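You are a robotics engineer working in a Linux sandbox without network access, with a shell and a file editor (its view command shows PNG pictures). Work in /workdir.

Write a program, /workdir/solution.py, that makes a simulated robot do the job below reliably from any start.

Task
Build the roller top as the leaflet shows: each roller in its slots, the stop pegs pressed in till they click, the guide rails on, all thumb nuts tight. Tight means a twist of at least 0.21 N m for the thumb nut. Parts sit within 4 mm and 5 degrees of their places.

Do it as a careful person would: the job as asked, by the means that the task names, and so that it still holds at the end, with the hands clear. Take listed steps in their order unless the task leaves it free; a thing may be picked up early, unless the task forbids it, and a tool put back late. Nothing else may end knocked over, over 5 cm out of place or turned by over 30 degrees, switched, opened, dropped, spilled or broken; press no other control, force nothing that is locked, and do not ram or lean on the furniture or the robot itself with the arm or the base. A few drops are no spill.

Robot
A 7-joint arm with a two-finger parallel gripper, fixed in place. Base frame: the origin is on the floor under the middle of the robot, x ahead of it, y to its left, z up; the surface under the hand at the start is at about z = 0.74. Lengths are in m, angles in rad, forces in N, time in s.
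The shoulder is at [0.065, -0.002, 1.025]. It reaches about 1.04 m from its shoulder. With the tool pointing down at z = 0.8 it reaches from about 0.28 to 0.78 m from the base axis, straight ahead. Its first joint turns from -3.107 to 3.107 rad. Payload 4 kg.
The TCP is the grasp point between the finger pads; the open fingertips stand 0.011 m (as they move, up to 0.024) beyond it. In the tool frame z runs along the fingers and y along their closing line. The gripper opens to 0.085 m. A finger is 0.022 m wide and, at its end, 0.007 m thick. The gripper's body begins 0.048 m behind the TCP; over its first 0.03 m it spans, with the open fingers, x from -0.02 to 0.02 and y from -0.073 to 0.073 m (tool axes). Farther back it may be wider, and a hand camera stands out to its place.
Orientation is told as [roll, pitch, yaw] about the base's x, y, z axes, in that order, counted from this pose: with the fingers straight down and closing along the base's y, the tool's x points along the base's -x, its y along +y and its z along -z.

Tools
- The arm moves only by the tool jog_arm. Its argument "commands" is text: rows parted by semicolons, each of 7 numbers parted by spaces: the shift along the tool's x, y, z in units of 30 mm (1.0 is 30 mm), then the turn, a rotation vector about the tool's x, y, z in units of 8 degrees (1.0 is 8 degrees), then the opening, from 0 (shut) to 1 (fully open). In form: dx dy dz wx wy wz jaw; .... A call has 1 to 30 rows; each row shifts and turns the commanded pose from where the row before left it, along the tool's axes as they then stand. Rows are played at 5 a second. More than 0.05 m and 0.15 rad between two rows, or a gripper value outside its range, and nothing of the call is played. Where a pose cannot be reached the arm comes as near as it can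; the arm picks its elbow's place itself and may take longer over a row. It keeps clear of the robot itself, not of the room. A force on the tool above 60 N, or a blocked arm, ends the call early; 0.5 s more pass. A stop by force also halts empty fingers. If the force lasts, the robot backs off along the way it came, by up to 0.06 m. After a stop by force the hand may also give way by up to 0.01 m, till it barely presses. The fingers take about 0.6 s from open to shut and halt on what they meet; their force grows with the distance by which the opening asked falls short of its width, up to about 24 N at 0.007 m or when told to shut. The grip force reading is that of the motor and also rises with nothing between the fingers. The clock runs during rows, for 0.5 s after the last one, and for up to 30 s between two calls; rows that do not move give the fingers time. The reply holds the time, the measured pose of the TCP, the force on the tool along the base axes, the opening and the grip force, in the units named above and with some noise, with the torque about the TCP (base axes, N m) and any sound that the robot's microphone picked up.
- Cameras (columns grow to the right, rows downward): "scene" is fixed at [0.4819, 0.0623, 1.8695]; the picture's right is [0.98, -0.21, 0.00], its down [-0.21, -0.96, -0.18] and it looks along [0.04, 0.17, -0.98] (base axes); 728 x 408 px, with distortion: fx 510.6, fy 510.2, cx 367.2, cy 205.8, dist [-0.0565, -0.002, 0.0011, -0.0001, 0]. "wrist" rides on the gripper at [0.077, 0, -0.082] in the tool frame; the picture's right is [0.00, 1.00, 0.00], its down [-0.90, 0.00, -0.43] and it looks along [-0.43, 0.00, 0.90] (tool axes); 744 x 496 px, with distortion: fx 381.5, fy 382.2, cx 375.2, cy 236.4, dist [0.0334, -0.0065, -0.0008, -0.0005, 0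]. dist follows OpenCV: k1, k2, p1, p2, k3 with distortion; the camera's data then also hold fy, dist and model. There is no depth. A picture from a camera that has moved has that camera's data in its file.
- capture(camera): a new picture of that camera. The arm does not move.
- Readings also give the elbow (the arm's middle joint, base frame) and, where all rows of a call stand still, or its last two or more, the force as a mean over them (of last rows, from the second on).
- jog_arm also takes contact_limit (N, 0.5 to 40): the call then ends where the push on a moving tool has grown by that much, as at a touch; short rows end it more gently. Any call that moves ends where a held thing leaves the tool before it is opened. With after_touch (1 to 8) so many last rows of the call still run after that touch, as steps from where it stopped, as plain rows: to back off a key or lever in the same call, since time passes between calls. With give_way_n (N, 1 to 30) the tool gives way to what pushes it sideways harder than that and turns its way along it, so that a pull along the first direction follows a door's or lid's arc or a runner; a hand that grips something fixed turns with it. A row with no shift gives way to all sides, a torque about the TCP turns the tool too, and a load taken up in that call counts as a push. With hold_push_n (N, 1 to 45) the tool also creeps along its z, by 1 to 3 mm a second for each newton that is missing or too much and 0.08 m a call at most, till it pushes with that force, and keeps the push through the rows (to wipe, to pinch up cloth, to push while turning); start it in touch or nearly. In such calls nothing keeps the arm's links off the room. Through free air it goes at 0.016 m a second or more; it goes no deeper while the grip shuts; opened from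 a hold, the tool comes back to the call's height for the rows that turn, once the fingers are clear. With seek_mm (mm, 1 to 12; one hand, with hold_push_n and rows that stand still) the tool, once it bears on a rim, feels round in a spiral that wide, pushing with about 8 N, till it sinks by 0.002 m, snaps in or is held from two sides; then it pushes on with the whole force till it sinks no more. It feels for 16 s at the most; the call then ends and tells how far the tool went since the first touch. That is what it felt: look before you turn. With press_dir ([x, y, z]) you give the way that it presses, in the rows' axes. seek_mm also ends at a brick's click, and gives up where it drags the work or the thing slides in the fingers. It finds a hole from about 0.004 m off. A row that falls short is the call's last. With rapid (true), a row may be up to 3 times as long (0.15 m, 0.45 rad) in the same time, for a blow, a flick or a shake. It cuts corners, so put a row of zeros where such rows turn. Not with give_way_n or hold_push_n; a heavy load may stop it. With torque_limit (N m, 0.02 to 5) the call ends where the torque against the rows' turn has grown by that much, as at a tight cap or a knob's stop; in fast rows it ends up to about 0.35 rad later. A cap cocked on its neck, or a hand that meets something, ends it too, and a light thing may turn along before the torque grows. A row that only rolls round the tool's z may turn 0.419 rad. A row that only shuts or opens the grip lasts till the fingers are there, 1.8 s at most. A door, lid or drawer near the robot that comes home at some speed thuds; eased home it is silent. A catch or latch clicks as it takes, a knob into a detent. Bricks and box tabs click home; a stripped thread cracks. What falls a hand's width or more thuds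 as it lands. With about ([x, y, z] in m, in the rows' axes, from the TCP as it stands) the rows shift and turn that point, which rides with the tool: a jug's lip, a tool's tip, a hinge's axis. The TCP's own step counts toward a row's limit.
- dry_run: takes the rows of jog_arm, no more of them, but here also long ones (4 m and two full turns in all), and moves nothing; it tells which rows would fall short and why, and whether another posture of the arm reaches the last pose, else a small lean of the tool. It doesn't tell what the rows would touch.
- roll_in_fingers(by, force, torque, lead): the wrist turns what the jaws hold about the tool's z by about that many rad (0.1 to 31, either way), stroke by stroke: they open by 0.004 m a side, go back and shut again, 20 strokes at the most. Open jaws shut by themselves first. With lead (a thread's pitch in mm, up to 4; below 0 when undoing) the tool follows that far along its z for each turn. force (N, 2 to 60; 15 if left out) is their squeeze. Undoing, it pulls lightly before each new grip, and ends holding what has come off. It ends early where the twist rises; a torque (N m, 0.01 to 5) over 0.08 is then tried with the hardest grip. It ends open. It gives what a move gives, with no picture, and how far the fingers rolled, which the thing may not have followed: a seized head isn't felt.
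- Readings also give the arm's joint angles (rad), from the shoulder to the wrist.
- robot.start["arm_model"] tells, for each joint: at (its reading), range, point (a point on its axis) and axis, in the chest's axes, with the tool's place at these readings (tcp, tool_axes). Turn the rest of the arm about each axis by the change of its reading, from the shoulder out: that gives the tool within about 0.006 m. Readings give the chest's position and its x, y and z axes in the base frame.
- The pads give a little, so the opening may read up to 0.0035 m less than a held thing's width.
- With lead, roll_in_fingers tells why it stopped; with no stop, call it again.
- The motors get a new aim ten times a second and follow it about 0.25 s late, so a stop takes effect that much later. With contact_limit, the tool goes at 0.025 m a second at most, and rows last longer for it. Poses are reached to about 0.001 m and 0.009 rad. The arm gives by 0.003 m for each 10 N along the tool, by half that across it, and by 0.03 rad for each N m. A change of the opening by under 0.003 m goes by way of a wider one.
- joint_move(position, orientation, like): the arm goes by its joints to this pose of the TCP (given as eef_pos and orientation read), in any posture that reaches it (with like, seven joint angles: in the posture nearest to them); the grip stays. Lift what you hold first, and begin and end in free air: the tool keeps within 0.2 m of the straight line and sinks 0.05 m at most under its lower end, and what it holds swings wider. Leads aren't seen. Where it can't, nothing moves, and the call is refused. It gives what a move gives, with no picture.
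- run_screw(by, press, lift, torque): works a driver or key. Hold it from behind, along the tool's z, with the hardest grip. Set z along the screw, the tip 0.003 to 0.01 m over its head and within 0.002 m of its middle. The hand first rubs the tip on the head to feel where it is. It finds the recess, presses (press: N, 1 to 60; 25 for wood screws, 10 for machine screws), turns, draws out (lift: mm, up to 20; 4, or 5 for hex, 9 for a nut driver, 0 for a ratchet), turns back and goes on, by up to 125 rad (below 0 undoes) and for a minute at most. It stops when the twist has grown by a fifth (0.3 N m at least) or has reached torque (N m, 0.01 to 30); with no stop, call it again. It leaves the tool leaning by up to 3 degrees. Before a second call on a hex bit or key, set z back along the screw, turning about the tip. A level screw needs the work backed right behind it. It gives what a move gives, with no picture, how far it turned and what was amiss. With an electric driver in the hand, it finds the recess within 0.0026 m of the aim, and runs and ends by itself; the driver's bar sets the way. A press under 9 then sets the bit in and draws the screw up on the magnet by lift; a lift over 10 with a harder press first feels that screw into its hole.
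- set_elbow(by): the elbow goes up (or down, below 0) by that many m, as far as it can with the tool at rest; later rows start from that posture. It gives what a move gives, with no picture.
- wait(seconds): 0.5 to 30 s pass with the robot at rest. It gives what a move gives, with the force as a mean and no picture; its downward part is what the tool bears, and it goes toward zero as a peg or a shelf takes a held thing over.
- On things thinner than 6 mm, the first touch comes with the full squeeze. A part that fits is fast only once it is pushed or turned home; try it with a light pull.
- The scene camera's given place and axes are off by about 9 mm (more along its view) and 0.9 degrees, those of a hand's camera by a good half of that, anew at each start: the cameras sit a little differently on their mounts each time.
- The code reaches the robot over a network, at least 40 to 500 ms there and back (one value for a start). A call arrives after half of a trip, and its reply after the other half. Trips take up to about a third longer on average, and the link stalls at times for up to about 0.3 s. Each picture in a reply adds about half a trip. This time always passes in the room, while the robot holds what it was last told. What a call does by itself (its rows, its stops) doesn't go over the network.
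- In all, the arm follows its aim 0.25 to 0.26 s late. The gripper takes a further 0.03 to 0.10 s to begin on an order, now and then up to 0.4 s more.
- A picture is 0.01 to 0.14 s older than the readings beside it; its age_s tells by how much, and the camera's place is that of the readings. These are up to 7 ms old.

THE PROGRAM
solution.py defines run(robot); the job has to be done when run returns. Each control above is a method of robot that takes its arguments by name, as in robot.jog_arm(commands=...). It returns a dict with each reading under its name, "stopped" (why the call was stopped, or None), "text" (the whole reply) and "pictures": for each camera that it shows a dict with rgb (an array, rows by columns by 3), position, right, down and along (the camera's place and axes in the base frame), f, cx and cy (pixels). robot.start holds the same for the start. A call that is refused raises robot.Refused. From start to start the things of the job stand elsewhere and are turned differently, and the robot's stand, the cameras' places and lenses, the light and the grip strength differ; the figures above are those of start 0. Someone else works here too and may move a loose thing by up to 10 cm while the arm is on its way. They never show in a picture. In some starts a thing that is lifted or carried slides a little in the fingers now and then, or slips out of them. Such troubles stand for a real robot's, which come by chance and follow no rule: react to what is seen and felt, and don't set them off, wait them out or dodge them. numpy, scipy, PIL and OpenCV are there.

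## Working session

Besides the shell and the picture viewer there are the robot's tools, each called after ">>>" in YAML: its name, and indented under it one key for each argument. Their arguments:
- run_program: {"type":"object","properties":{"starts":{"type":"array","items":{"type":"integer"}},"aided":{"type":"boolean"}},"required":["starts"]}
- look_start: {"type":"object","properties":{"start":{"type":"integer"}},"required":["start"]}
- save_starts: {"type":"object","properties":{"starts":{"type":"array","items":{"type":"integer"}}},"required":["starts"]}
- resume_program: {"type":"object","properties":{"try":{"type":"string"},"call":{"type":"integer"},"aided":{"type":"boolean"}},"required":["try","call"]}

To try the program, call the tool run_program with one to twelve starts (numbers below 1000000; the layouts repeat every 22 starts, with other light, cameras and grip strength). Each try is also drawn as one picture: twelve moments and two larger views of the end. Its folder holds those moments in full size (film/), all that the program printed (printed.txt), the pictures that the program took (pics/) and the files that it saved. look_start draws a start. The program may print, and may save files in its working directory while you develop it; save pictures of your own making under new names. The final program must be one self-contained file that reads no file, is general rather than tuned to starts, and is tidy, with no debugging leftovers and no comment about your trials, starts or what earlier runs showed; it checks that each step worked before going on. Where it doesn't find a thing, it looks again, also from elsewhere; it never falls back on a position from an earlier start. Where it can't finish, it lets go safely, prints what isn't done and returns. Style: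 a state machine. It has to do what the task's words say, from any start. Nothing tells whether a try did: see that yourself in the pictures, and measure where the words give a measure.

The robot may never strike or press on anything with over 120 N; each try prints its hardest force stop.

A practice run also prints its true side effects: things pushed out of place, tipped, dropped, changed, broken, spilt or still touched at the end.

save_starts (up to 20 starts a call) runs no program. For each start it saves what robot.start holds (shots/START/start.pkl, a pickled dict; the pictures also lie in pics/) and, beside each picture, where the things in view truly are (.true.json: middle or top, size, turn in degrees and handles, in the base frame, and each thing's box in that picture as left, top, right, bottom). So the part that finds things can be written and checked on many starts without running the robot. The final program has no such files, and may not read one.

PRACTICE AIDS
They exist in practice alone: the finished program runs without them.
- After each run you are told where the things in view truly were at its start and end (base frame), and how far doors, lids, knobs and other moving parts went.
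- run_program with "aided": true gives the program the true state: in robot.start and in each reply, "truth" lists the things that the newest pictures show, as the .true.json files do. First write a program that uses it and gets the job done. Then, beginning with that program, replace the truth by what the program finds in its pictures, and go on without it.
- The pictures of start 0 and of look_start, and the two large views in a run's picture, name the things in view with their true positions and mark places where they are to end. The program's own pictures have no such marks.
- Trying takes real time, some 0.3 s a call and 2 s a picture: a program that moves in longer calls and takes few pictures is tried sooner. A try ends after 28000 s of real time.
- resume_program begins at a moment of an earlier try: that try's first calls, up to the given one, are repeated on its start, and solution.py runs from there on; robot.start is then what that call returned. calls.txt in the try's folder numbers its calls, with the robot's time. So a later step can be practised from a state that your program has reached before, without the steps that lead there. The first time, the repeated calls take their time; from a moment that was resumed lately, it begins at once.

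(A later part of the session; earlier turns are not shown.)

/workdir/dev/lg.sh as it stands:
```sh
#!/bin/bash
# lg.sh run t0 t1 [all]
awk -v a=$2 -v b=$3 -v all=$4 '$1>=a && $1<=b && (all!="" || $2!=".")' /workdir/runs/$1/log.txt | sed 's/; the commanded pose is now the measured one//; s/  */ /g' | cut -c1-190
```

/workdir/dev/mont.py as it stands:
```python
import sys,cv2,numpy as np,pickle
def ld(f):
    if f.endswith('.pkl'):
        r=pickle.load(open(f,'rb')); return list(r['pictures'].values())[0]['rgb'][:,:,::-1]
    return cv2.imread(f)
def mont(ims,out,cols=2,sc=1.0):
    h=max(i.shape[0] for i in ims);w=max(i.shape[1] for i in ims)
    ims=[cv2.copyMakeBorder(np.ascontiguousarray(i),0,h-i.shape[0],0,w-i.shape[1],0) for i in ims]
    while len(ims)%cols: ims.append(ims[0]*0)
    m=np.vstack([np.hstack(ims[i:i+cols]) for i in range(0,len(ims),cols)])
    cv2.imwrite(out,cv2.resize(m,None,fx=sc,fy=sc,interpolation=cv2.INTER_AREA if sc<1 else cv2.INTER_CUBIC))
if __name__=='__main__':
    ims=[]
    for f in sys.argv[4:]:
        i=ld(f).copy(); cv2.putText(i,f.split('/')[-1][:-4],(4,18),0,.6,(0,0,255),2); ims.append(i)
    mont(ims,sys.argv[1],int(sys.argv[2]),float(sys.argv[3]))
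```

```bash
cd /workdir && grep -n "cand guide\|found\|== SURVEY" runs/015_start126/log.txt | head; dev/lg.sh 015_start126 478 540 all | cut -c1-170 | head -50; python3 dev/tv.py 3 0.6 015_start126:6,7,8,51,52,53
```

```text
21:  27.0 == SURVEY None
40:  44.7 cand guide rail 0.95 0.8759 240 [0.5115 0.1729 0.7459]
41:  44.7 cand guide rail 0.7962 0.7409 143 [0.4571 0.0817 0.745]
46:  44.7 found (2 5 2 2 4) (2 5 2 2 4) 1
 494.6 . {'hold_push_n': 5, 'press_dir': [0.005, 0.002, 1.0], 'seek_mm': 3} [0.5922 0.1903 0.8268] e [2.40 1.60 -0.3 0.4 2.80 -9.00] F [-0.2 0 4.20] T [0.09 0.03 0.12] o 
 494.6 sought 25.18 None (0.0025 0.0018 -0.0004)
 497.8 . {'hold_push_n': 6, 'press_dir': [0.007, -0.0, 1.0]} [0.5934 0.1903 0.8256] e [1.20 0 -1.20 -2.70 -4.60 4.00] F [1.80 2.00 3.80] T [-0.16 -0.16 -0.42] o 0.0163 27
 497.8 swung 23.98
 506.3 . {'hold_push_n': 5, 'press_dir': [0.002, 0.002, 1.0], 'seek_mm': 3} [0.6 0.1928 0.8033] e [6.60 2.50 -22.30 58.00 44.40 39.90] F [1.10 1.10 2.70] T [-0.06 -0.09 -
 506.3 sought 1.72 stopped in row 2: it sank and bears again, or is held from two sides (0.0065 0.0025 -0.0222)
 507.3 . [0.6001 0.1927 0.8032] e [0.1 -0.1 -0.1 3.00 10.40 0.5] F [0.3 0.3 0.1] T [0.01 0 0] o 0.0303 0.1 
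 508.5 . [0.601 0.1896 0.8392] e [-0.6 -1.10 1.00 -1.30 1.50 0.1] F [0.1 -0.4 -0.5] T [-0.01 0.02 -0.01] o 0.0303 0.1 
 508.5 == INSPECT None
 512.6 . [0.6557 0.1964 0.9159] e [0.4 0.4 -0.4 0 0 -3.20] F [-0 -0.1 0.2] T [0.01 0.01 -0.01] o 0.0846 0.1 
 512.6 picture 55
 515.6 . [0.5442 0.3357 0.9159] e [0.9 -1.10 -0.4 -0.4 0.9 1.80] F [0.1 0 -0.2] T [0.04 -0.04 -0.01] o 0.0846 0.1 
 515.6 picture 56
 515.6 frame 0.5617 1174 [0.2818 0.7347 -0 -0 -0 -0.4275]
 515.6 seat slot 1 0.6142 78 0.6902 [0.3304 0.8756 -1.19 5.74 -7.17 -0.3278]
 515.6 seat slot 2 0.6304 116 1.00 [0.2078 0.3744 -0.6838 2.07 -2.60 -0.2259]
 515.6 seat slot 3 0.7063 113 0.8696 [-0.9746 -0.8253 -0.35 1.92 -2.41 3.30]
 515.6 seat slot 4 0.8272 134 0.8804 [-0.8434 -0.5088 -0.4838 4.04 -5.06 1.24]
 515.6 seat slot 5 0.7772 143 1.00 [0.0676 0.394 -0.2496 0.9792 -1.23 -1.49]
 515.6 seat slot 6 0.7065 130 1.00 [0.5785 -0.5624 -0.4537 -0.0363 0.0364 -1.18]
 515.6 seat slot 7 0.7935 146 1.00 [-1.14 -1.67 -0.5869 1.45 -1.82 -0.586]
 515.6 seat the left hole 1.00 68 0.5667 [-0.2897 -0.1655 -0.8289 -2.33 -1.85 0]
 515.6 seat the left wall 0.8447 185 0.5824 [-0.1972 0.9964 -0.8044 -6.97 -5.53 -2.88]
 515.6 seat the right hole 1.00 60 1.00 [0.0452 0.0801 -0.3925 -1.54 -1.22 -0]
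 515.6 seat the right wall 0.2151 37 0.4574 [3.82 3.19 -0.858 1.60 1.36 13.11]
 515.6 == CHOOSE None
 515.6 job thumb nut the rear left stud 0.4279 [1.24 0.4893 0.7662 -1.50 -0 0] 0.046 [0.6695 0.674 0.8162 -1.57 0 0]
 515.6 == PICK (thumb nut the rear left stud)
 523.6 . [0.2181 0.4618 0.8472] e [-0.7 -1.00 1.00 1.90 -0.5 3.20] F [0.1 0 -0.1] T [-0.07 0.02 0] o 0.046 0.1 
 523.6 picture 57
 523.6 part 0.8986 62 [-0.4542 -1.74 -0.0861 -0 -0 -0] (true-est [-0.4 -0 -0.5] -91.00 0)
 525.5 . [0.218 0.4609 0.7988] e [-0.4 -0.1 0.6 1.90 -0.5 3.20] F [0.2 0.1 -0.1] T [0.01 0.03 0] o 0.046 0.1 
 525.5 picture 58
 525.5 part 1.00 68 [-0.0894 0.1259 -0.2238 -0 -0 -0] (true-est [-0.3 -0.2 -0.2] -91.00 0)
 527.8 . {'contact_limit': 6} [0.2182 0.4614 0.7675] e [-0.1 0.2 1.60 -0.5 0.1 2.40] F [-0.6 0.4 0] T [-0.03 0.05 -0.01] o 0.046 0 
 528.8 . [0.2181 0.4616 0.7675] e [-0.2 0.4 1.60 1.40 -0.4 2.40] F [-0.1 -0 0.4] T [0.04 -0.04 0.01] o 0.0272 27.60 
 530.0 . [0.2177 0.4613 0.8041] e [-0.6 0.1 3.20 1.40 -0.4 2.40] F [-0.6 0 -0.6] T [0.02 -0.01 0.03] o 0.0272 28.20 
 530.0 == ALIGN (thumb nut the rear left stud)
 534.5 . [0.5626 0.4492 0.8449] e [-1.00 -0.5 -0.9 1.90 4.10 -2.40] F [0.3 0 -0.2] T [0 0.02 -0.02] o 0.0272 27.60 
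 534.5 picture 59
 534.5 held True 1.00 37 [-0.0557 0.0705 0.3791 0.3436 12.06 -0.0079] (true-est [-0.5 0.9 0.7] -128.00 0)
 534.5 held False 1.00 37 [-0.5449 0.0741 1.17 1.60 17.78 -0.0165] (true-est [-0.2 0.5 1.50] -128.00 0)
 534.5 frame 0.6559 162 [0.098 0.3508 -0 -0 -0 0.9612]
 534.5 == PLACE (thumb nut the rear left stud)
 536.8 . [0.5897 0.4179 0.8309] e [1.10 -0.7 -2.20 1.70 0.9 -1.40] F [-0.1 0.2 -0.1] T [0.02 0.02 0.02] o 0.0272 27.40 
 537.9 . [0.5884 0.418 0.8329] e [-0.2 -0.6 -0.2 1.70 0.9 -1.40] F [0 0 -0.7] T [-0.03 0 0] o 0.0272 27.80 
 539.2 . {'contact_limit': 3.5} [0.5881 0.4177 0.828] e [-0.5 -0.7 17.90 1.30 0.7 -1.00] F [0.2 -0.4 -0.5] T [-0.03 0 0.01] o 0.0272 27.70 stopped in row 4: the force on 
 539.2 gap True 9.86
```

View /workdir/dev/v/a.png

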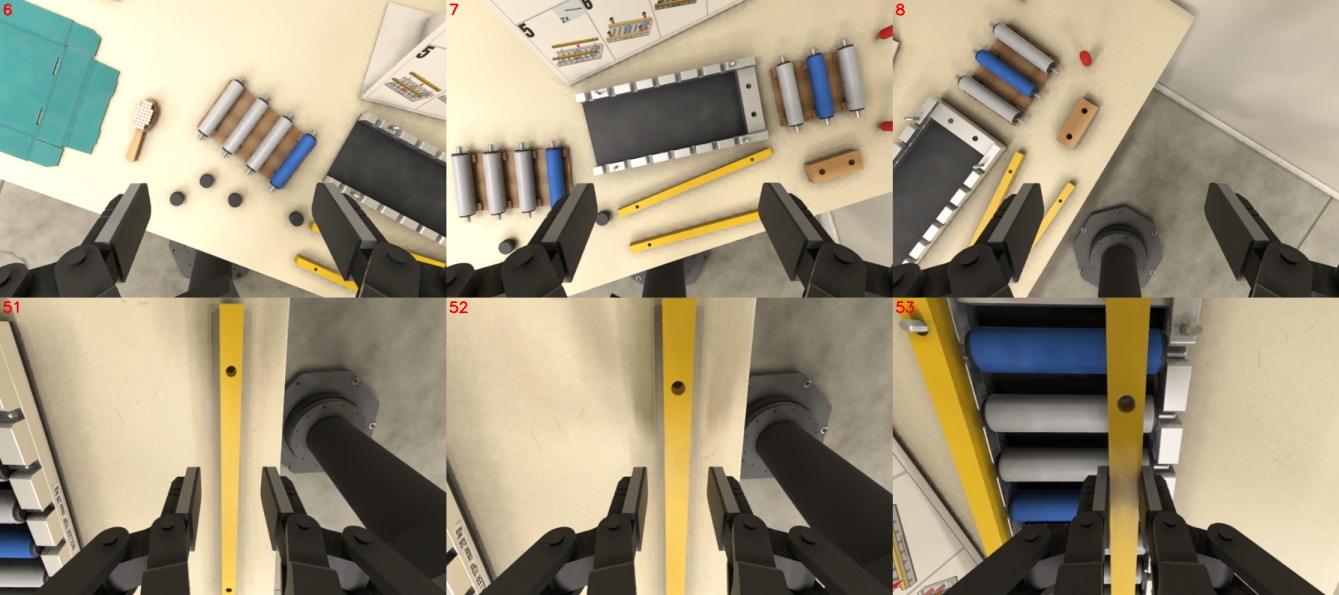

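```bash
cd /workdir && cat runs/015_start132/printed.txt | uniq -c | head -20; grep -n "TROUBLE" runs/015_start132/log.txt | head -5; cat runs/015_start124/printed.txt | uniq -c;  grep -n "TROUBLE" runs/015_start124/log.txt | cut -c1-200
```

```text
      4 The roller frame is not where it was.
      1 PLACE: the thumb nut did not go into the front left stud
      1 RECOVER: the arm did not get there
      1 RECOVER: the arm was stopped: stopped in row 3: the arm was blocked; the commanded pose is now the measured one
      1 RECOVER: the arm did not get there
      1 RECOVER: the arm was stopped: stopped in row 3: the arm was blocked; the commanded pose is now the measured one
      1 RECOVER: the arm did not get there
      1 RECOVER: the arm was stopped: stopped in row 3: the arm was blocked; the commanded pose is now the measured one
      1 RECOVER: the arm did not get there
      1 RECOVER: the arm was stopped: stopped in row 3: the arm was blocked; the commanded pose is now the measured one
      1 RECOVER: the arm did not get there
      1 RECOVER: the arm was stopped: stopped in row 3: the arm was blocked; the commanded pose is now the measured one
      1 RECOVER: the arm did not get there
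      1 RECOVER: the arm was stopped: stopped in row 3: the arm was blocked; the commanded pose is now the measured one
      1 RECOVER: the arm did not get there
      1 RECOVER: the arm was stopped: stopped in row 3: the arm was blocked; the commanded pose is now the measured one
      2 RECOVER: the arm did not get there
      1 RECOVER: the arm was stopped: stopped in row 3: the arm was blocked; the commanded pose is now the measured one
      2 RECOVER: the arm did not get there
      1 RECOVER: the arm was stopped: stopped in row 3: the arm was blocked; the commanded pose is now the measured one
677: 939.3 TROUBLE the thumb nut did not go into the front left stud
692: 940.6 TROUBLE the arm did not get there
695: 942.4 TROUBLE the arm was stopped: stopped in row 3: the arm was blocked; the commanded pose is now the measured one
711: 943.7 TROUBLE the arm did not get there
714: 945.6 TROUBLE the arm was stopped: stopped in row 3: the arm was blocked; the commanded pose is now the measured one
      1 The roller frame is not where it was.
      1 PLACE: the plain roller did not go into slot 3
      1 The roller frame is not where it was.
      1 PLACE: the hand has met something
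      1 The roller frame is not where it was.
      1 PLACE: the plain roller did not go into slot 3
      1 The roller frame is not where it was.
      1 PLACE: the plain roller did not go into slot 3
      1 The roller frame is not where it was.
      1 PLACE: the plain roller did not go into slot 3
      1 The roller frame is not where it was.
      1 ALIGN: the arm was stopped: stopped in row 11: the held thing left the tool; the commanded pose is now the measured one
      1 Not done: the thumb nut for the front left stud, the thumb nut for the rear left stud, the guide rail for the right wall, the thumb nut for the front right stud, the thumb nut for the rear right stud
251: 252.7 TROUBLE the plain roller did not go into slot 3
275: 270.6 TROUBLE the hand has met something
303: 291.5 TROUBLE the plain roller did not go into slot 3
328: 309.5 TROUBLE the plain roller did not go into slot 3
371: 349.0 TROUBLE the plain roller did not go into slot 3
526: 488.5 TROUBLE the arm was stopped: stopped in row 11: the held thing left the tool; the commanded pose is now the measured one
```

```bash
cd /workdir && sed -n 655,700p runs/015_start132/log.txt | sed 's/  */ /g' | cut -c1-230; echo; sed -n 505,532p runs/015_start124/log.txt | sed 's/  */ /g'| cut -c1-200
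```

```text
 900.4 elbow (0.3577 0.1371 1.29) (0.454 0.909 -1.00 1.93 0.709 0.688 0.845)
 900.4 -> (0.2136 0.2019 1.36) (0.941 0.644 -0.194 1.94 -0.344 0.579 1.81)
 910.4 . [0.7539 0.2615 0.847] e [0.2 -0.3 0 2.80 0.3 1.30] F [0.3 -0.5 -0.3] T [-0.02 -0.02 -0.03] o 0.0272 19.70 
 911.3 . [0.7538 0.2615 0.8468] e [0.1 -0.3 -0.2 3.90 1.80 1.90] F [-0 -0.1 0.1] T [-0.04 -0.04 0.02] o 0.0272 19.50 
 911.3 picture 69
 911.3 held True 0.6923 27 [0.3207 0.0187 0.3283 -0.5369 1.69 -0.3761] (true-est [-0.3 -0.1 0.9] 39.00 0)
 911.3 held False 0.75 30 [-0.4903 -0.0484 1.39 -0.4659 11.54 -0.3939] (true-est [-0 0.2 2.10] 39.00 0)
 911.3 frame 0.6471 308 [1.01 0.25 -0 0 0 4.26]
 911.3 == PLACE (thumb nut the front left stud)
 914.0 . [0.7787 0.2933 0.8355] e [-0.5 -0.5 1.30 3.70 -1.30 3.30] F [0 -0.7 0.2] T [0 0 0] o 0.0272 20.00 
 915.8 . {'contact_limit': 3.5} [0.7792 0.2938 0.8247] e [0.1 0.1 13.20 2.80 -0.9 2.50] F [0.2 0.1 0.6] T [-0.02 -0.01 0.03] o 0.0272 19.60 stopped in row 5: the force on the tool changed by as much as was asked; the commanded pos
 915.8 gap True 5.52
 916.7 . [0.7792 0.2938 0.8247] e [0 0 -1.00 0 0 0] F [1.40 1.50 -0.5] T [0 -0.07 -0.05] o 0.0272 19.70 
 918.0 . {'contact_limit': 5} [0.7792 0.2938 0.8247] e [-3.20 2.50 -0.7 -1.60 1.20 -0] F [-3.40 2.30 0] T [-0.02 -0.15 0.06] o 0.0272 20.00 
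 918.0 on stud False [0 0 0 -1.58 1.23 -0]
 918.9 . [0.7792 0.2939 0.8247] e [0 0.1 0 -1.60 1.20 -5.00] F [1.20 2.00 -1.30] T [-0.01 0.04 0.01] o 0.0272 19.70 
 936.2 . {'hold_push_n': 5, 'press_dir': [-0.2989, 0.0019, 0.9543], 'seek_mm': 3} [0.778 0.2933 0.824] e [-1.20 -0.5 -0.7 27.30 -30.50 -75.60] F [0.8 0.6 4.30] T [0.09 -0.06 0] o 0.0276 19.90 
 936.2 sought 5.07 None (-0.0011 -0.0006 -0.0006)
 937.1 . [0.778 0.2933 0.824] e [0 0 -1.00 -0.8 2.00 3.30] F [8.30 1.60 2.50] T [0.03 -0.28 -0.07] o 0.0276 20.00 
 938.4 . {'contact_limit': 5} [0.7781 0.2932 0.824] e [-2.90 2.60 -0.8 -1.50 3.60 4.80] F [4.40 1.00 3.90] T [-0.07 -0.3 -0.01] o 0.0276 19.80 
 938.4 on stud False [0.1 -0.1 0 -1.70 4.08 5.67]
 939.3 . [0.778 0.2932 0.824] e [0 -0.1 0 -0.2 2.70 3.70] F [7.90 2.00 3.10] T [0 -0.23 -0.02] o 0.0276 19.30 
 939.3 TROUBLE the thumb nut did not go into the front left stud
 939.3 == RECOVER (thumb nut the front left stud)
 940.6 . [0.7752 0.289 0.8245] e [-2.80 -4.20 -22.70 -14.70 22.40 -6.70] F [12.40 0.7 -10.70] T [0.01 -0.17 -0.1] o 0.0276 20.10 
 940.6 time_s: 940.6
eef_pos: [0.7752, 0.289, 0.8245]
orientation: [-0.005, 0.316, -2.315]
ft_force: [12.4, 0.7, -10.7]
wrist_torque: [0.01, -0.17, -0.1]
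opening: 0.0276
grasp_force: 20.1
joint angles: [0.428, 1.147, 0.365, 0.705, -0.559, 1.086, 0.719]
elbow: [0.4126, 0.1536, 1.1951]
joints allow a turn about the tool's z of: [3.84, -2.618]
chest position: [0.0005, 0.0001, 1.0249]
chest axes: [[1.0, 0.0, -0.0006], [0.0, 1.0, -0.0001], [0.0006, 0.0001, 1.0]]
 940.6 TROUBLE the arm did not get there
 940.6 == RECOVER (thumb nut the front left stud)
 942.4 . [0.7701 0.286 0.8249] e [-5.10 -3.00 -22.30 -13.60 29.50 0.9] F [1.60 0.6 -0.5] T [0.03 -0.01 0.01] o 0.0276 20.00 stopped in row 3: the arm was blocked; the commanded pose is now the measured one
 942.4 TROUBLE the arm was stopped: stopped in row 3: the arm was blocked; the commanded pose is now the measured one
 942.4 == RECOVER (thumb nut the front left stud)
 943.7 . [0.7687 0.2813 0.825] e [-1.40 -4.70 -22.20 -16.20 16.40 -4.70] F [9.90 0.3 -11.00] T [-0.05 -0.14 0] o 0.0276 20.00 
 943.7 time_s: 943.7
eef_pos: [0.7687, 0.2813, 0.825]
orientation: [-0.019, 0.263, -2.323]

 466.9 . {'contact_limit': 3.5} [0.5705 0.3215 0.8161] e [0.5 0.8 21.90 -3.60 -4.00 2.10] F [-0.6 -0.2 0.7] T [-0.08 -0.11 0.02] o 0.0163 42.90 stopped in row 8: the force on the tool changed by as mu
 466.9 gap True 14.01
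 471.1 . {'hold_push_n': 5, 'press_dir': [0.009, -0.0, 1.0], 'seek_mm': 3} [0.5697 0.3219 0.8015] e [-0.8 0.4 -14.60 -1.20 -4.30 2.00] F [-0.3 -0.2 1.80] T [0.09 0.16 0.07] o 0.0163 43.10 stopped in r
 471.1 sought -0.5871 stopped in row 2: it sank and bears again, or is held from two sides; the commanded pose is now the measured one (-0.0008 0.0005 -0.0141)
 472.1 . [0.5696 0.3219 0.8014] e [-0.1 0 -0.1 0 0 0] F [0 0.1 -0.2] T [0.04 -0.01 0] o 0.0304 0.1 
 473.4 . [0.5692 0.3213 0.8365] e [-0.6 -0.4 0 0.8 -2.10 -0] F [-0.2 -0.8 -1.10] T [0.01 0 0] o 0.0304 0 
 473.4 == CHOOSE None
 473.4 job guide rail the right wall 1.45 [0.134 0.3309 0.7639 -1.05 -0 -0] 0.034 [0.4773 0.4645 0.8027 -1.21 -0 0]
 473.4 == PICK (guide rail the right wall)
 477.8 . [0.3876 0.0444 0.8442] e [-0.3 0.2 0.3 -2.80 0.4 0.8] F [0.1 -0 -0.4] T [0.02 0 0] o 0.0341 0.1 
 477.8 picture 65
 477.8 part 0.98 147 [-1.84 0.0165 2.97 0 -0 4.16] (true-est [0.7 -0.4 1.80] -52.00 0)
 479.9 . [0.3858 0.0443 0.7987] e [-0.5 -0.1 -0.2 -2.80 0.4 -3.30] F [0.2 0.1 -0.4] T [-0.01 0.03 0.02] o 0.0341 0 
 479.9 picture 66
 479.9 part 0.9314 95 [-0.074 0.5837 0.5371 -0 -0 -0.0536] (true-est [0.8 -1.00 1.30] -52.00 0)
 481.4 . [0.3861 0.0453 0.7987] e [-0.1 0.4 -0.7 -2.80 0.4 -3.30] F [0.4 0.4 0.3] T [0.02 -0.04 -0.02] o 0.0341 0 
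 483.4 . {'contact_limit': 6} [0.3862 0.0453 0.7676] e [0 0.4 0.2 -2.10 0.3 -2.50] F [0.8 -0.6 -0.5] T [-0.02 -0.04 0.01] o 0.0341 0.1 
 484.5 . [0.3861 0.0456 0.7674] e [-0.1 0.7 -0 4.70 -2.00 4.50] F [-0 0.2 0] T [0.02 -0.03 0] o 0.0159 42.60 
 485.8 . [0.3863 0.0448 0.8031] e [0.1 -0.1 0.7 1.90 -1.70 4.50] F [0.2 -1.00 -1.00] T [-0.03 -0.1 0.02] o 0.0159 43.00 
 485.8 == ALIGN (guide rail the right wall)
 488.5 . [0.4799 0.1965 0.8485] e [-16.80 -43.90 1.60 0.5 5.00 -37.10] F [-0.5 1.20 -0.2] T [-0.17 -0.12 0.02] o 0 34.20 stopped in row 11: the held thing left the tool; the commanded pose is now the 
 488.5 TROUBLE the arm was stopped: stopped in row 11: the held thing left the tool; the commanded pose is now the measured one
 488.5 == RECOVER (guide rail the right wall)
 489.8 . [0.481 0.1925 0.8844] e [1.00 -4.00 0.9 -1.40 -1.40 -6.00] F [-0.6 -0.8 0] T [-0.02 -0.02 -0.02] o 0 34.10 
 491.1 . [0.4807 0.1928 0.9401] e [-0.1 -0.5 0.1 -0.3 -0.3 -1.20] F [0.2 0.1 0] T [0.02 0.02 -0.02] o 0 33.90 
```

```bash
cd /workdir && for r in runs/015_start1{25,27,28,29,30,31,32}; do echo $r; grep -B2 "on stud" $r/log.txt | grep -v "^--" | sed 's/  */ /g; s/stopped in row \([0-9]*\).*/STOP\1/; s/T \[.*\] o/o/' | cut -c1-150 | paste - - - | awk '{print}' | sed 's/\t/ | /g; s/{.contact_limit.: 5}//' | cut -c1-260; done 2>&1 | head -60
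```

```text
runs/015_start125
 504.5 . [0.4984 0.5159 0.817] e [0 0 -0.9 0 0 0] F [0.6 1.20 -2.30] o 0.0276 27.20  |  506.2 .  [0.498 0.5155 0.8169] e [1.90 2.90 -0.8 0 0 0] F [-2.20 -1.20 -1.20] o 0.0276 27.60 STOP2 |  506.2 on stud True [-0.4 -0.4 0 0 0 0]
 665.4 . [0.6266 0.2531 0.8225] e [0 0 -1.00 0 0 0] F [2.00 0.5 -0.7] o 0.0277 27.80  |  667.1 .  [0.6265 0.2531 0.8225] e [2.20 3.30 -0.8 0.5 -2.80 -0] F [2.40 0.9 -1.80] o 0.0277 28.20 STOP3 |  667.1 on stud True [-0.1 0 0 0.5058 -2.78 -0.002]
 819.9 . [0.4158 0.3965 0.8223] e [0 0 -1.00 0 0 0] F [0.9 -0.4 -2.70] o 0.0278 28.50  |  821.5 .  [0.4153 0.3959 0.8236] e [1.80 2.70 0.5 4.90 -3.50 0] F [3.00 2.80 -1.20] o 0.0278 27.70  |  821.5 on stud False [-0.5 -0.6 1.30 4.90 -3.46 0]
 840.5 . [0.4158 0.3966 0.8222] e [0 0 -1.00 -0 -0 1.00] F [0.4 0.5 -2.90] o 0.0278 27.90  |  842.5 .  [0.4154 0.3959 0.8241] e [1.90 2.60 1.10 5.70 -4.00 0.7] F [0 1.30 -1.00] o 0.0278 27.40 STOP3 |  842.5 on stud True [-0.4 -0.7 1.90 5.75 -4.00 0.979]
1008.8 . [0.7054 0.3739 0.8226] e [0 0 -1.10 2.80 -0.9 1.60] F [6.90 3.00 0.1] o 0.0275 27.50  | 1010.3 .  [0.7053 0.3738 0.8226] e [1.20 3.70 -0.8 4.20 -3.50 3.90] F [0.1 0 -0.1] o 0.0275 28.10 STOP2 | 1010.3 on stud True [-0.1 -0.1 -0.1 4.93 -3.75 4.29]
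runs/015_start127
 419.9 . [0.5391 0.4428 0.8208] e [0 0 -1.00 0 0 0] F [1.10 0.8 -0.2] o 0.027 36.40  |  421.2 .  [0.5392 0.4428 0.8216] e [2.80 2.90 0 -0 -0 -2.00] F [-0.3 0.3 1.10] o 0.027 36.80 STOP3 |  421.2 on stud True [0.1 0 0.8 -0 -0 -2.00]
 559.3 . [0.6278 0.1621 0.8207] e [0 0 -1.00 -1.40 -1.50 0] F [-0.4 0.6 -2.90] o 0.0275 37.30  |  560.5 .  [0.6279 0.1622 0.8222] e [2.80 3.00 0.7 1.80 -1.00 -0] F [-0.6 0.4 0.6] o 0.0275 36.70 STOP3 |  560.5 on stud True [0.1 0.1 1.50 1.47 -1.36 -0.012]
 695.3 . [0.4411 0.336 0.8213] e [0 0 -1.00 2.80 0.1 -0] F [0.7 -1.30 -2.40] o 0.028 36.40  |  696.6 .  [0.4411 0.336 0.8213] e [2.70 2.90 -0.8 3.60 -2.70 -0] F [0.2 0.5 -2.10] o 0.028 36.60 STOP3 |  696.6 on stud True [0 0 0 4.34 -2.68 -0.0125]
 831.6 . [0.7254 0.2693 0.8206] e [0 0 -1.00 0 0 0] F [-1.80 1.20 -0.3] o 0.0274 36.90  |  833.1 .  [0.7254 0.2693 0.8206] e [2.70 2.90 -0.7 0.7 -0.7 0.1] F [-2.70 1.20 -1.30] o 0.0274 37.20 STOP3 |  833.1 on stud True [0 0 0 0.7268 -0.6806 0.0929]
runs/015_start128
 451.4 . [0.5523 0.4095 0.8216] e [-0.1 0 -1.00 0 0 0] F [1.30 0.5 -1.40] o 0.0274 26.60  |  453.0 .  [0.5523 0.4094 0.8219] e [2.70 2.70 -0.5 0 0 0] F [-0.3 0 -0.4] o 0.0274 26.70 STOP3 |  453.0 on stud True [-0.1 -0.1 0.3 0 0 0]
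 600.0 . [0.6312 0.1261 0.8214] e [0 0 -1.00 0 0 0] F [1.60 -0.8 -2.30] o 0.0274 27.10  |  601.6 .  [0.6309 0.1262 0.8225] e [2.50 2.90 0.3 0 0 0] F [-0.1 -0.2 -0.7] o 0.0274 26.60 STOP3 |  601.6 on stud True [-0.3 0.1 1.10 0 0 0]
 747.6 . [0.7339 0.2286 0.8207] e [0 0 -1.00 0 0 0] F [-0.9 -2.40 -2.20] o 0.0279 26.90  |  749.0 .  [0.7339 0.2286 0.8206] e [2.80 2.80 -0.8 -2.10 -0.7 0] F [-0.8 0.3 -2.50] o 0.0278 26.40 STOP2 |  749.0 on stud True [0 0 -0.1 -2.12 -0.7025 0.013]
 912.1 . [0.4505 0.3064 0.8216] e [-0.1 0 -1.00 0 0 0] F [0.2 -0.9 -3.30] o 0.0279 26.60  |  914.0 .  [0.4504 0.3059 0.8224] e [2.70 2.30 0 4.90 -5.00 -0.1] F [1.10 0.7 -0.6] o 0.0279 26.80 STOP3 |  914.0 on stud True [-0.2 -0.5 0.8 4.95 -4.95 -0.084]
runs/015_start129
 506.1 . [0.4709 0.5438 0.8214] e [-0.1 0 -1.00 0 0 0] F [-0.1 1.80 -3.10] o 0.0274 26.20  |  507.6 .  [0.471 0.5438 0.8214] e [-3.00 -2.70 -0.7 0 0 0] F [-0.7 0.4 -2.90] o 0.0274 26.80 STOP3 |  507.6 on stud True [0 0 0 0 0 0]
 678.8 . [0.6419 0.352 0.8212] e [0 0.1 -1.00 -0.7 0.8 0] F [2.00 -0.6 -2.70] o 0.028 26.60  |  680.3 .  [0.6415 0.3522 0.8219] e [2.60 2.90 -0.1 -0.3 3.40 0] F [1.20 -0.2 -0.2] o 0.028 26.60 STOP2 |  680.3 on stud True [-0.4 0.3 0.7 -0.4786 3.57 0.045]
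 848.5 . [0.3617 0.4471 0.821] e [0 0 -1.00 -1.30 1.50 0] F [-0.6 0.9 -1.80] o 0.0277 26.80  |  850.0 .  [0.3617 0.4471 0.821] e [-3.10 -2.60 -0.8 -1.00 1.10 0] F [0.1 -0.2 -1.40] o 0.0277 26.90 STOP2 |  850.0 on stud True [0 0 0 -1.28 1.53 0.01]
1011.5 . [0.5325 0.2559 0.8222] e [0 0 -1.00 0 0 0] F [2.00 0.9 -2.60] o 0.028 26.30  | 1013.2 .  [0.5325 0.2558 0.8223] e [3.00 2.60 -0.7 0.7 0.7 -0] F [0.4 0 -0.6] o 0.028 27.60 STOP3 | 1013.2 on stud True [0 -0.1 0.1 0.749 0.6625 -0]
runs/015_start130
 408.0 . [0.6859 0.299 0.8259] e [-0.1 -0.1 0.2 1.30 -1.50 -2.00] F [0 0.4 -0.9] o 0.0281 21.60  |  409.0 .  [0.6822 0.2966 0.8265] e [-0.7 0.1 0.8 -0.3 0.4 0.5] F [0.4 -0.3 -0.4] o 0.0281 21.80  |  409.0 on stud False [-3.80 -2.50 1.80 0 0 0]
 414.7 . [0.6853 0.2994 0.8207] e [0 0 -1.00 0 0 0] F [0.4 0.3 -1.40] o 0.0281 21.90  |  415.9 .  [0.6853 0.2994 0.8206] e [3.10 2.60 -0.8 1.30 -1.50 2.00] F [0.3 0.5 -2.10] o 0.0281 21.90 STOP2 |  415.9 on stud True [0 0 -0.1 1.28 -1.53 1.99]
 578.2 . [0.5205 0.4979 0.8221] e [0 0 -1.00 0 0 0] F [0 0.6 -2.10] o 0.0274 22.00  |  579.4 .  [0.5206 0.4979 0.8221] e [-3.00 -2.50 -0.7 0 0 0] F [-0.3 -0.6 -0.3] o 0.0274 21.30 STOP2 |  579.4 on stud True [0.1 0 0 0 0 0]
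 712.7 . [0.5747 0.206 0.8208] e [0 0 -1.00 0 0 0] F [1.20 0 -1.80] o 0.0282 22.10  |  713.9 .  [0.5745 0.206 0.8208] e [2.90 2.50 -0.8 0 0 0] F [0.1 0.1 -0.1] o 0.0282 21.90 STOP3 |  713.9 on stud True [-0.2 0 0 0 0 0]
 843.6 . [0.4094 0.4049 0.8224] e [-0.2 0.1 -1.00 -2.60 -4.70 -1.00] F [2.70 -0.6 -2.40] o 0.0275 21.80  |  844.9 .  [0.4095 0.4049 0.8224] e [-3.10 -2.50 -0.7 -1.90 -3.50 -0.7] F [-0.2 -3.00 0] o 0.0275 21.60 STOP3 |  844.9 on stud True [-0.1 0.1 0 -2.57 -4.7
runs/015_start131
 463.0 . [0.5422 0.477 0.8193] e [0.1 0 -1.00 -0.7 0.7 -0] F [0.5 1.00 -2.10] o 0.0275 31.70  |  464.1 .  [0.5418 0.4769 0.8194] e [2.40 2.80 -0.6 -0.5 0.5 2.00] F [-1.20 -1.10 -2.40] o 0.0275 31.80 STOP2 |  464.1 on stud True [-0.3 -0.1 0.1 -0.7237 0.6901 1.9
 632.0 . [0.6294 0.1941 0.8217] e [0 0 -1.00 0 0 0] F [-1.60 -1.70 -0.2] o 0.0271 31.90  |  633.5 .  [0.6294 0.1941 0.8217] e [2.80 2.90 -0.8 0.8 -2.10 -0] F [-0.2 0 -0.2] o 0.0271 31.50 STOP3 |  633.5 on stud True [0 0 0 0.7635 -2.10 -0.031]
 782.3 . [0.4424 0.3705 0.8204] e [0 0 -1.00 0 0 0] F [1.90 1.30 -2.40] o 0.0281 31.90  |  783.4 .  [0.4422 0.3699 0.8212] e [2.50 2.30 0 6.50 -6.20 0.9] F [2.10 3.70 -0.2] o 0.0281 31.90  |  783.4 on stud False [-0.2 -0.6 0.8 6.55 -6.17 0.919]
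 797.1 . [0.4424 0.3699 0.8202] e [0 0 -1.00 0 0 0] F [-0.3 0.1 -2.20] o 0.0281 31.40  |  798.2 .  [0.4417 0.3694 0.8223] e [2.00 2.40 1.30 4.40 -5.50 -0.1] F [3.00 2.00 -0.6] o 0.0281 31.40  |  798.2 on stud False [-0.7 -0.5 2.10 4.40 -5.54 -0.1225]
 812.0 . [0.4423 0.3701 0.8202] e [0 0 -1.00 -0 0 -1.00] F [0.7 0.3 -2.10] o 0.0281 31.10  |  813.2 .  [0.4417 0.3698 0.8207] e [2.20 2.60 -0.3 -0 0 0.3] F [0 0.6 0.7] o 0.0281 31.30 STOP3 |  813.2 on stud True [-0.6 -0.3 0.5 0 0 0]
 951.9 . [0.7264 0.2997 0.8238] e [0 0 -1.00 0 0 0] F [0.2 -0.2 -1.30] o 0.0274 31.80  |  953.1 .  [0.7264 0.2997 0.8238] e [-2.90 2.70 -0.7 -1.50 2.80 1.10] F [-4.00 2.30 -2.40] o 0.0274 31.90  |  953.1 on stud False [0 0 0 -1.50 2.78 1.10]
 965.8 . [0.7263 0.2997 0.8236] e [0 0 -1.00 0 0 0] F [0.3 0.1 -1.80] o 0.0274 31.90  |  967.1 .  [0.7263 0.2997 0.8236] e [-2.80 2.90 -0.7 0 2.80 2.20] F [-3.40 1.80 -1.70] o 0.0274 31.30  |  967.1 on stud False [0 0 0 0.0334 2.82 2.22]
 977.8 . [0.7263 0.2998 0.8237] e [0 0 -1.00 0.7 -0.7 -0] F [3.90 -1.10 -0.7] o 0.0274 32.10  |  979.1 .  [0.7264 0.2998 0.8237] e [-2.80 2.70 -0.8 1.90 2.40 2.30] F [-2.60 2.00 -0.9] o 0.0274 32.00  |  979.1 on stud False [0.1 0 0 2.04 2.18 2.27]
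 985.7 . [0.7262 0.2997 0.8237] e [0.1 0 -0.9 0 0 0] F [1.50 1.20 -1.20] o 0.0274 31.40  |  987.1 .  [0.7262 0.2997 0.8237] e [-2.80 2.80 -0.7 -0.8 2.10 2.10] F [-0.2 0 -0.5] o 0.0274 32.00 STOP2 |  987.1 on stud True [0.1 0 0.1 -0.7639 2.10 2.10]
runs/015_start132
 464.5 . [0.6949 0.1826 0.8253] e [0 0 -1.00 0 0 -1.00] F [2.50 -1.80 -1.40] o 0.0279 19.80  |  465.9 .  [0.6947 0.1826 0.8253] e [2.30 3.10 -0.8 -2.00 -7.40 1.20] F [3.20 -0.5 -0.9] o 0.0279 19.80 STOP2 |  465.9 on stud True [-0.2 0 0 -1.96 -7.36 0.9895]
 618.7 . [0.5803 0.456 0.8195] e [0.1 0 -1.00 1.20 1.60 0] F [-0.9 -1.90 -1.30] o 0.0278 20.30  |  620.0 .  [0.5802 0.456 0.8195] e [2.40 3.20 -0.8 2.50 -0.1 -0] F [0.8 -0.3 -1.90] o 0.0278 19.30 STOP3 |  620.0 on stud True [0 0 0 2.81 0.3437 -0.016]
 770.6 . [0.4924 0.34 0.822] e [0 0 -1.00 0 0 0] F [0.7 0.1 -2.20] o 0.028 19.70  |  771.8 .  [0.4922 0.3399 0.822] e [2.30 3.00 -0.7 -1.60 1.20 -1.00] F [0.7 1.00 0.1] o 0.028 20.40 STOP2 |  771.8 on stud True [-0.2 -0.1 0 -1.57 1.23 -0.986]
 916.7 . [0.7792 0.2938 0.8247] e [0 0 -1.00 0 0 0] F [1.40 1.50 -0.5] o 0.0272 19.70  |  918.0 .  [0.7792 0.2938 0.8247] e [-3.20 2.50 -0.7 -1.60 1.20 -0] F [-3.40 2.30 0] o 0.0272 20.00  |  918.0 on stud False [0 0 0 -1.58 1.23 -0]
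 937.1 . [0.778 0.2933 0.824] e [0 0 -1.00 -0.8 2.00 3.30] F [8.30 1.60 2.50] o 0.0276 20.00  |  938.4 .  [0.7781 0.2932 0.824] e [-2.90 2.60 -0.8 -1.50 3.60 4.80] F [4.40 1.00 3.90] o 0.0276 19.80  |  938.4 on stud False [0.1 -0.1 0 -1.70 4.08 5.67]
```

```bash
cd /workdir && grep -v "^[a-z]" runs/015_start132/log.txt | awk '$1>940 && $2=="."' | sed 's/  */ /g' | cut -c1-170 | head -30; ls runs/015_start132 | head -5; ls runs/015_start132/film
```

```text
 940.6 . [0.7752 0.289 0.8245] e [-2.80 -4.20 -22.70 -14.70 22.40 -6.70] F [12.40 0.7 -10.70] T [0.01 -0.17 -0.1] o 0.0276 20.10 
 942.4 . [0.7701 0.286 0.8249] e [-5.10 -3.00 -22.30 -13.60 29.50 0.9] F [1.60 0.6 -0.5] T [0.03 -0.01 0.01] o 0.0276 20.00 stopped in row 3: the arm was blocked; the com
 943.7 . [0.7687 0.2813 0.825] e [-1.40 -4.70 -22.20 -16.20 16.40 -4.70] F [9.90 0.3 -11.00] T [-0.05 -0.14 0] o 0.0276 20.00 
 945.6 . [0.766 0.2774 0.8255] e [-2.70 -3.90 -21.70 -12.90 21.40 -1.30] F [2.20 0.8 -2.00] T [0.02 0.03 -0.05] o 0.0276 19.20 stopped in row 3: the arm was blocked; the 
 946.9 . [0.7651 0.274 0.8256] e [-0.9 -3.40 -21.60 -12.50 14.50 -3.50] F [8.40 1.70 -10.50] T [-0.09 -0.13 -0.05] o 0.0276 20.20 
 948.7 . [0.763 0.2679 0.8261] e [-2.10 -6.10 -21.10 -15.40 21.50 -4.00] F [0.8 -0.7 -3.40] T [-0.01 0.01 -0.03] o 0.0276 19.40 stopped in row 3: the arm was blocked; the
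 950.0 . [0.7621 0.2653 0.8263] e [-0.9 -2.60 -20.90 -10.90 13.20 -3.60] F [8.10 1.20 -10.40] T [-0.1 -0.16 -0.01] o 0.0276 19.40 
 951.8 . [0.7602 0.2606 0.8264] e [-1.90 -4.70 -20.80 -14.50 20.90 -2.20] F [1.60 -0.6 -4.10] T [-0.02 0.01 -0.02] o 0.0276 19.70 stopped in row 3: the arm was blocked; t
 953.1 . [0.7595 0.2588 0.8267] e [-0.7 -1.80 -20.50 -10.10 12.60 -3.70] F [9.00 0.5 -10.60] T [-0.05 -0.2 -0.07] o 0.0276 20.00 
 955.0 . [0.7572 0.2536 0.827] e [-2.30 -5.20 -20.20 -12.20 21.80 -4.10] F [0.5 -0.6 -2.00] T [-0.02 0.05 -0.03] o 0.0276 19.70 stopped in row 3: the arm was blocked; the
 956.3 . [0.7561 0.2498 0.8271] e [-1.10 -3.80 -20.10 -12.80 15.50 -0.8] F [6.20 -1.20 -9.40] T [-0.06 -0.15 -0.05] o 0.0276 19.90 
 958.1 . [0.7537 0.2453 0.8274] e [-2.40 -4.50 -19.80 -8.50 19.80 -5.30] F [-1.00 0.3 -0.7] T [-0.01 0.01 0.01] o 0.0278 19.30 stopped in row 3: the arm was blocked; the 
 959.5 . [0.7526 0.243 0.8277] e [-1.10 -2.30 -19.50 -9.90 9.90 -5.00] F [9.70 1.20 -10.30] T [-0.09 -0.16 -0.03] o 0.0278 19.30 
 961.4 . [0.7488 0.2371 0.8277] e [-3.80 -5.90 -19.50 -6.90 18.40 -3.60] F [-0.2 -1.10 -2.10] T [0 0 -0.01] o 0.0278 20.10 stopped in row 3: the arm was blocked; the comm
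 963.0 . [0.7468 0.2338 0.8279] e [-2.00 -3.30 -19.30 -9.10 7.90 -5.00] F [9.80 0.6 -10.00] T [-0.07 -0.16 -0.02] o 0.0278 20.40 
 964.4 . [0.745 0.2314 0.8283] e [-1.80 -2.40 -18.90 -8.40 7.20 -0] F [12.10 -2.20 -11.40] T [-0.01 -0.11 -0.03] o 0.0278 19.50 
 966.3 . [0.7385 0.2287 0.8285] e [-6.50 -2.70 -18.70 -3.20 20.60 -1.90] F [-0.4 -0.7 -2.20] T [-0.01 0.04 0.01] o 0.0278 20.00 stopped in row 3: the arm was blocked; the
 967.7 . [0.7369 0.2253 0.8286] e [-1.60 -3.40 -18.60 -9.80 7.30 -5.00] F [10.00 -0.7 -11.40] T [-0.05 -0.17 -0.03] o 0.0278 20.10 
 969.0 . [0.7349 0.2221 0.8286] e [-2.00 -3.20 -18.60 -4.80 7.90 2.00] F [11.20 -1.20 -10.60] T [0 -0.13 -0.08] o 0.0278 20.00 
 971.0 . [0.73 0.2202 0.8289] e [-4.90 -1.90 -18.30 -6.70 14.30 -4.10] F [1.60 -0.3 -1.30] T [0.02 -0.03 0] o 0.0278 19.90 stopped in row 3: the arm was blocked; the comm
 972.3 . [0.7275 0.2164 0.8289] e [-2.50 -3.80 -18.30 -11.80 9.50 -2.90] F [8.80 -1.20 -11.20] T [-0.05 -0.18 -0.06] o 0.0278 19.60 
 973.7 . [0.726 0.2136 0.8292] e [-1.50 -2.80 -18.00 -8.30 5.90 0.1] F [10.80 -3.00 -10.80] T [-0.07 -0.17 -0.02] o 0.0278 19.90 
 975.1 . [0.7262 0.2194 0.8802] e [0.2 5.80 33.00 24.60 -34.50 8.20] F [0 -0.2 3.00] T [-0.04 -0.05 -0.04] o 0.0278 19.40 
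 977.9 . {'contact_limit': 3} [0.7263 0.2188 0.8346] e [0.1 0.6 101.20 1.60 3.80 0.5] F [-0.7 0.7 0.7] T [0 0 0.04] o 0.0278 19.50 stopped in row 10: the force on the too
 979.0 . [0.7263 0.2187 0.8346] e [0 -0.1 0 0 0 0] F [0 0 0.2] T [0.02 0.02 0.04] o 0.0465 0 
 980.7 . [0.6991 0.2103 0.9396] e [1.30 0.9 -0.4 0 0 0] F [0.3 -0.1 0.4] T [0.02 0 0] o 0.0465 0.1 
calls.txt
film
film.png
log.txt
pics
00_0s.png
01_44s.png
02_81s.png
03_120s.png
04_169s.png
05_238s.png
06_299s.png
07_420s.png
08_583s.png
09_770s.png
10_856s.png
11_981s.png
```

```bash
cd /workdir && cat runs/01[45]*/printed.txt | sed 's/stopped in row.*: the/: the/' | cut -c1-110 | sort | uniq -c | sort -rn | head -40; grep -h "held True" runs/015*/log.txt | awk '{print}' | sed 's/[][]/ /g' | awk '{d=sqrt($6*$6+$8*$8); if (d>1.5) print}' | head -20
```

```text
     36 RECOVER: the arm did not get there
     24 The roller frame is not where it was.
      9 RECOVER: the arm was stopped: : the arm was blocked; the commanded pose is now the measured one
      7 The roller top is built.
      6 Not done: the thumb nut for the front left stud
      6 FIND_FRAME: the arm did not get there
      5 PLACE: the thumb nut did not go into the front left stud
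      5 CALIBRATE: the roller frame is not where it was
      4 PLACE: the plain roller did not go into slot 3
      4 FIND_FRAME: the roller frame is not to be seen
      4 CHOOSE: no guide rail is found within reach
      3 PLACE: the thumb nut did not go into the rear right stud
      3 PICK: the fingers met something on their way to the guide rail
      3 CHOOSE: no plain roller is found within reach
      1 PLACE: the plain roller did not go into slot 5
      1 PLACE: the hand has met something
      1 PLACE: the guide rail did not go into the right wall
      1 PLACE: the brake roller did not go into slot 4
      1 Not done: the thumb nut for the front left stud, the thumb nut for the rear left stud, the guide rail for the 
      1 Not done: the plain roller for slot 2, the plain roller for slot 3, the plain roller for slot 5, the plain rol
      1 Not done: the plain roller for slot 1, the plain roller for slot 2, the plain roller for slot 3, the brake rol
      1 Not done: the guide rail for the left wall, the thumb nut for the front left stud, the thumb nut for the rear 
      1 Not done: the guide rail for the left wall, the thumb nut for the front left stud
      1 FIND_FRAME: the arm was stopped: : the held thing left the tool; the commanded pose is now the measured one
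      1 ALIGN: the arm was stopped: : the held thing left the tool; the commanded pose is now the measured one
 497.7 held True 0.9474 36  -1.67 0.1601 -1.92 2.32 7.95 -0.0625  (true-est  0.4 -0.3 2.10  -61.00 0)
 250.2 held True 0.8594 55  -0.9384 -0.0047 3.48 0.0022 4.21 0.1666  (true-est  -0.1 -0.5 0.2  -52.00 89)
 838.5 held True 0.8718 34  -1.28 0.2948 2.35 -0.695 22.89 0.2393  (true-est  -0.5 0.3 2.10  -86.00 1)
```

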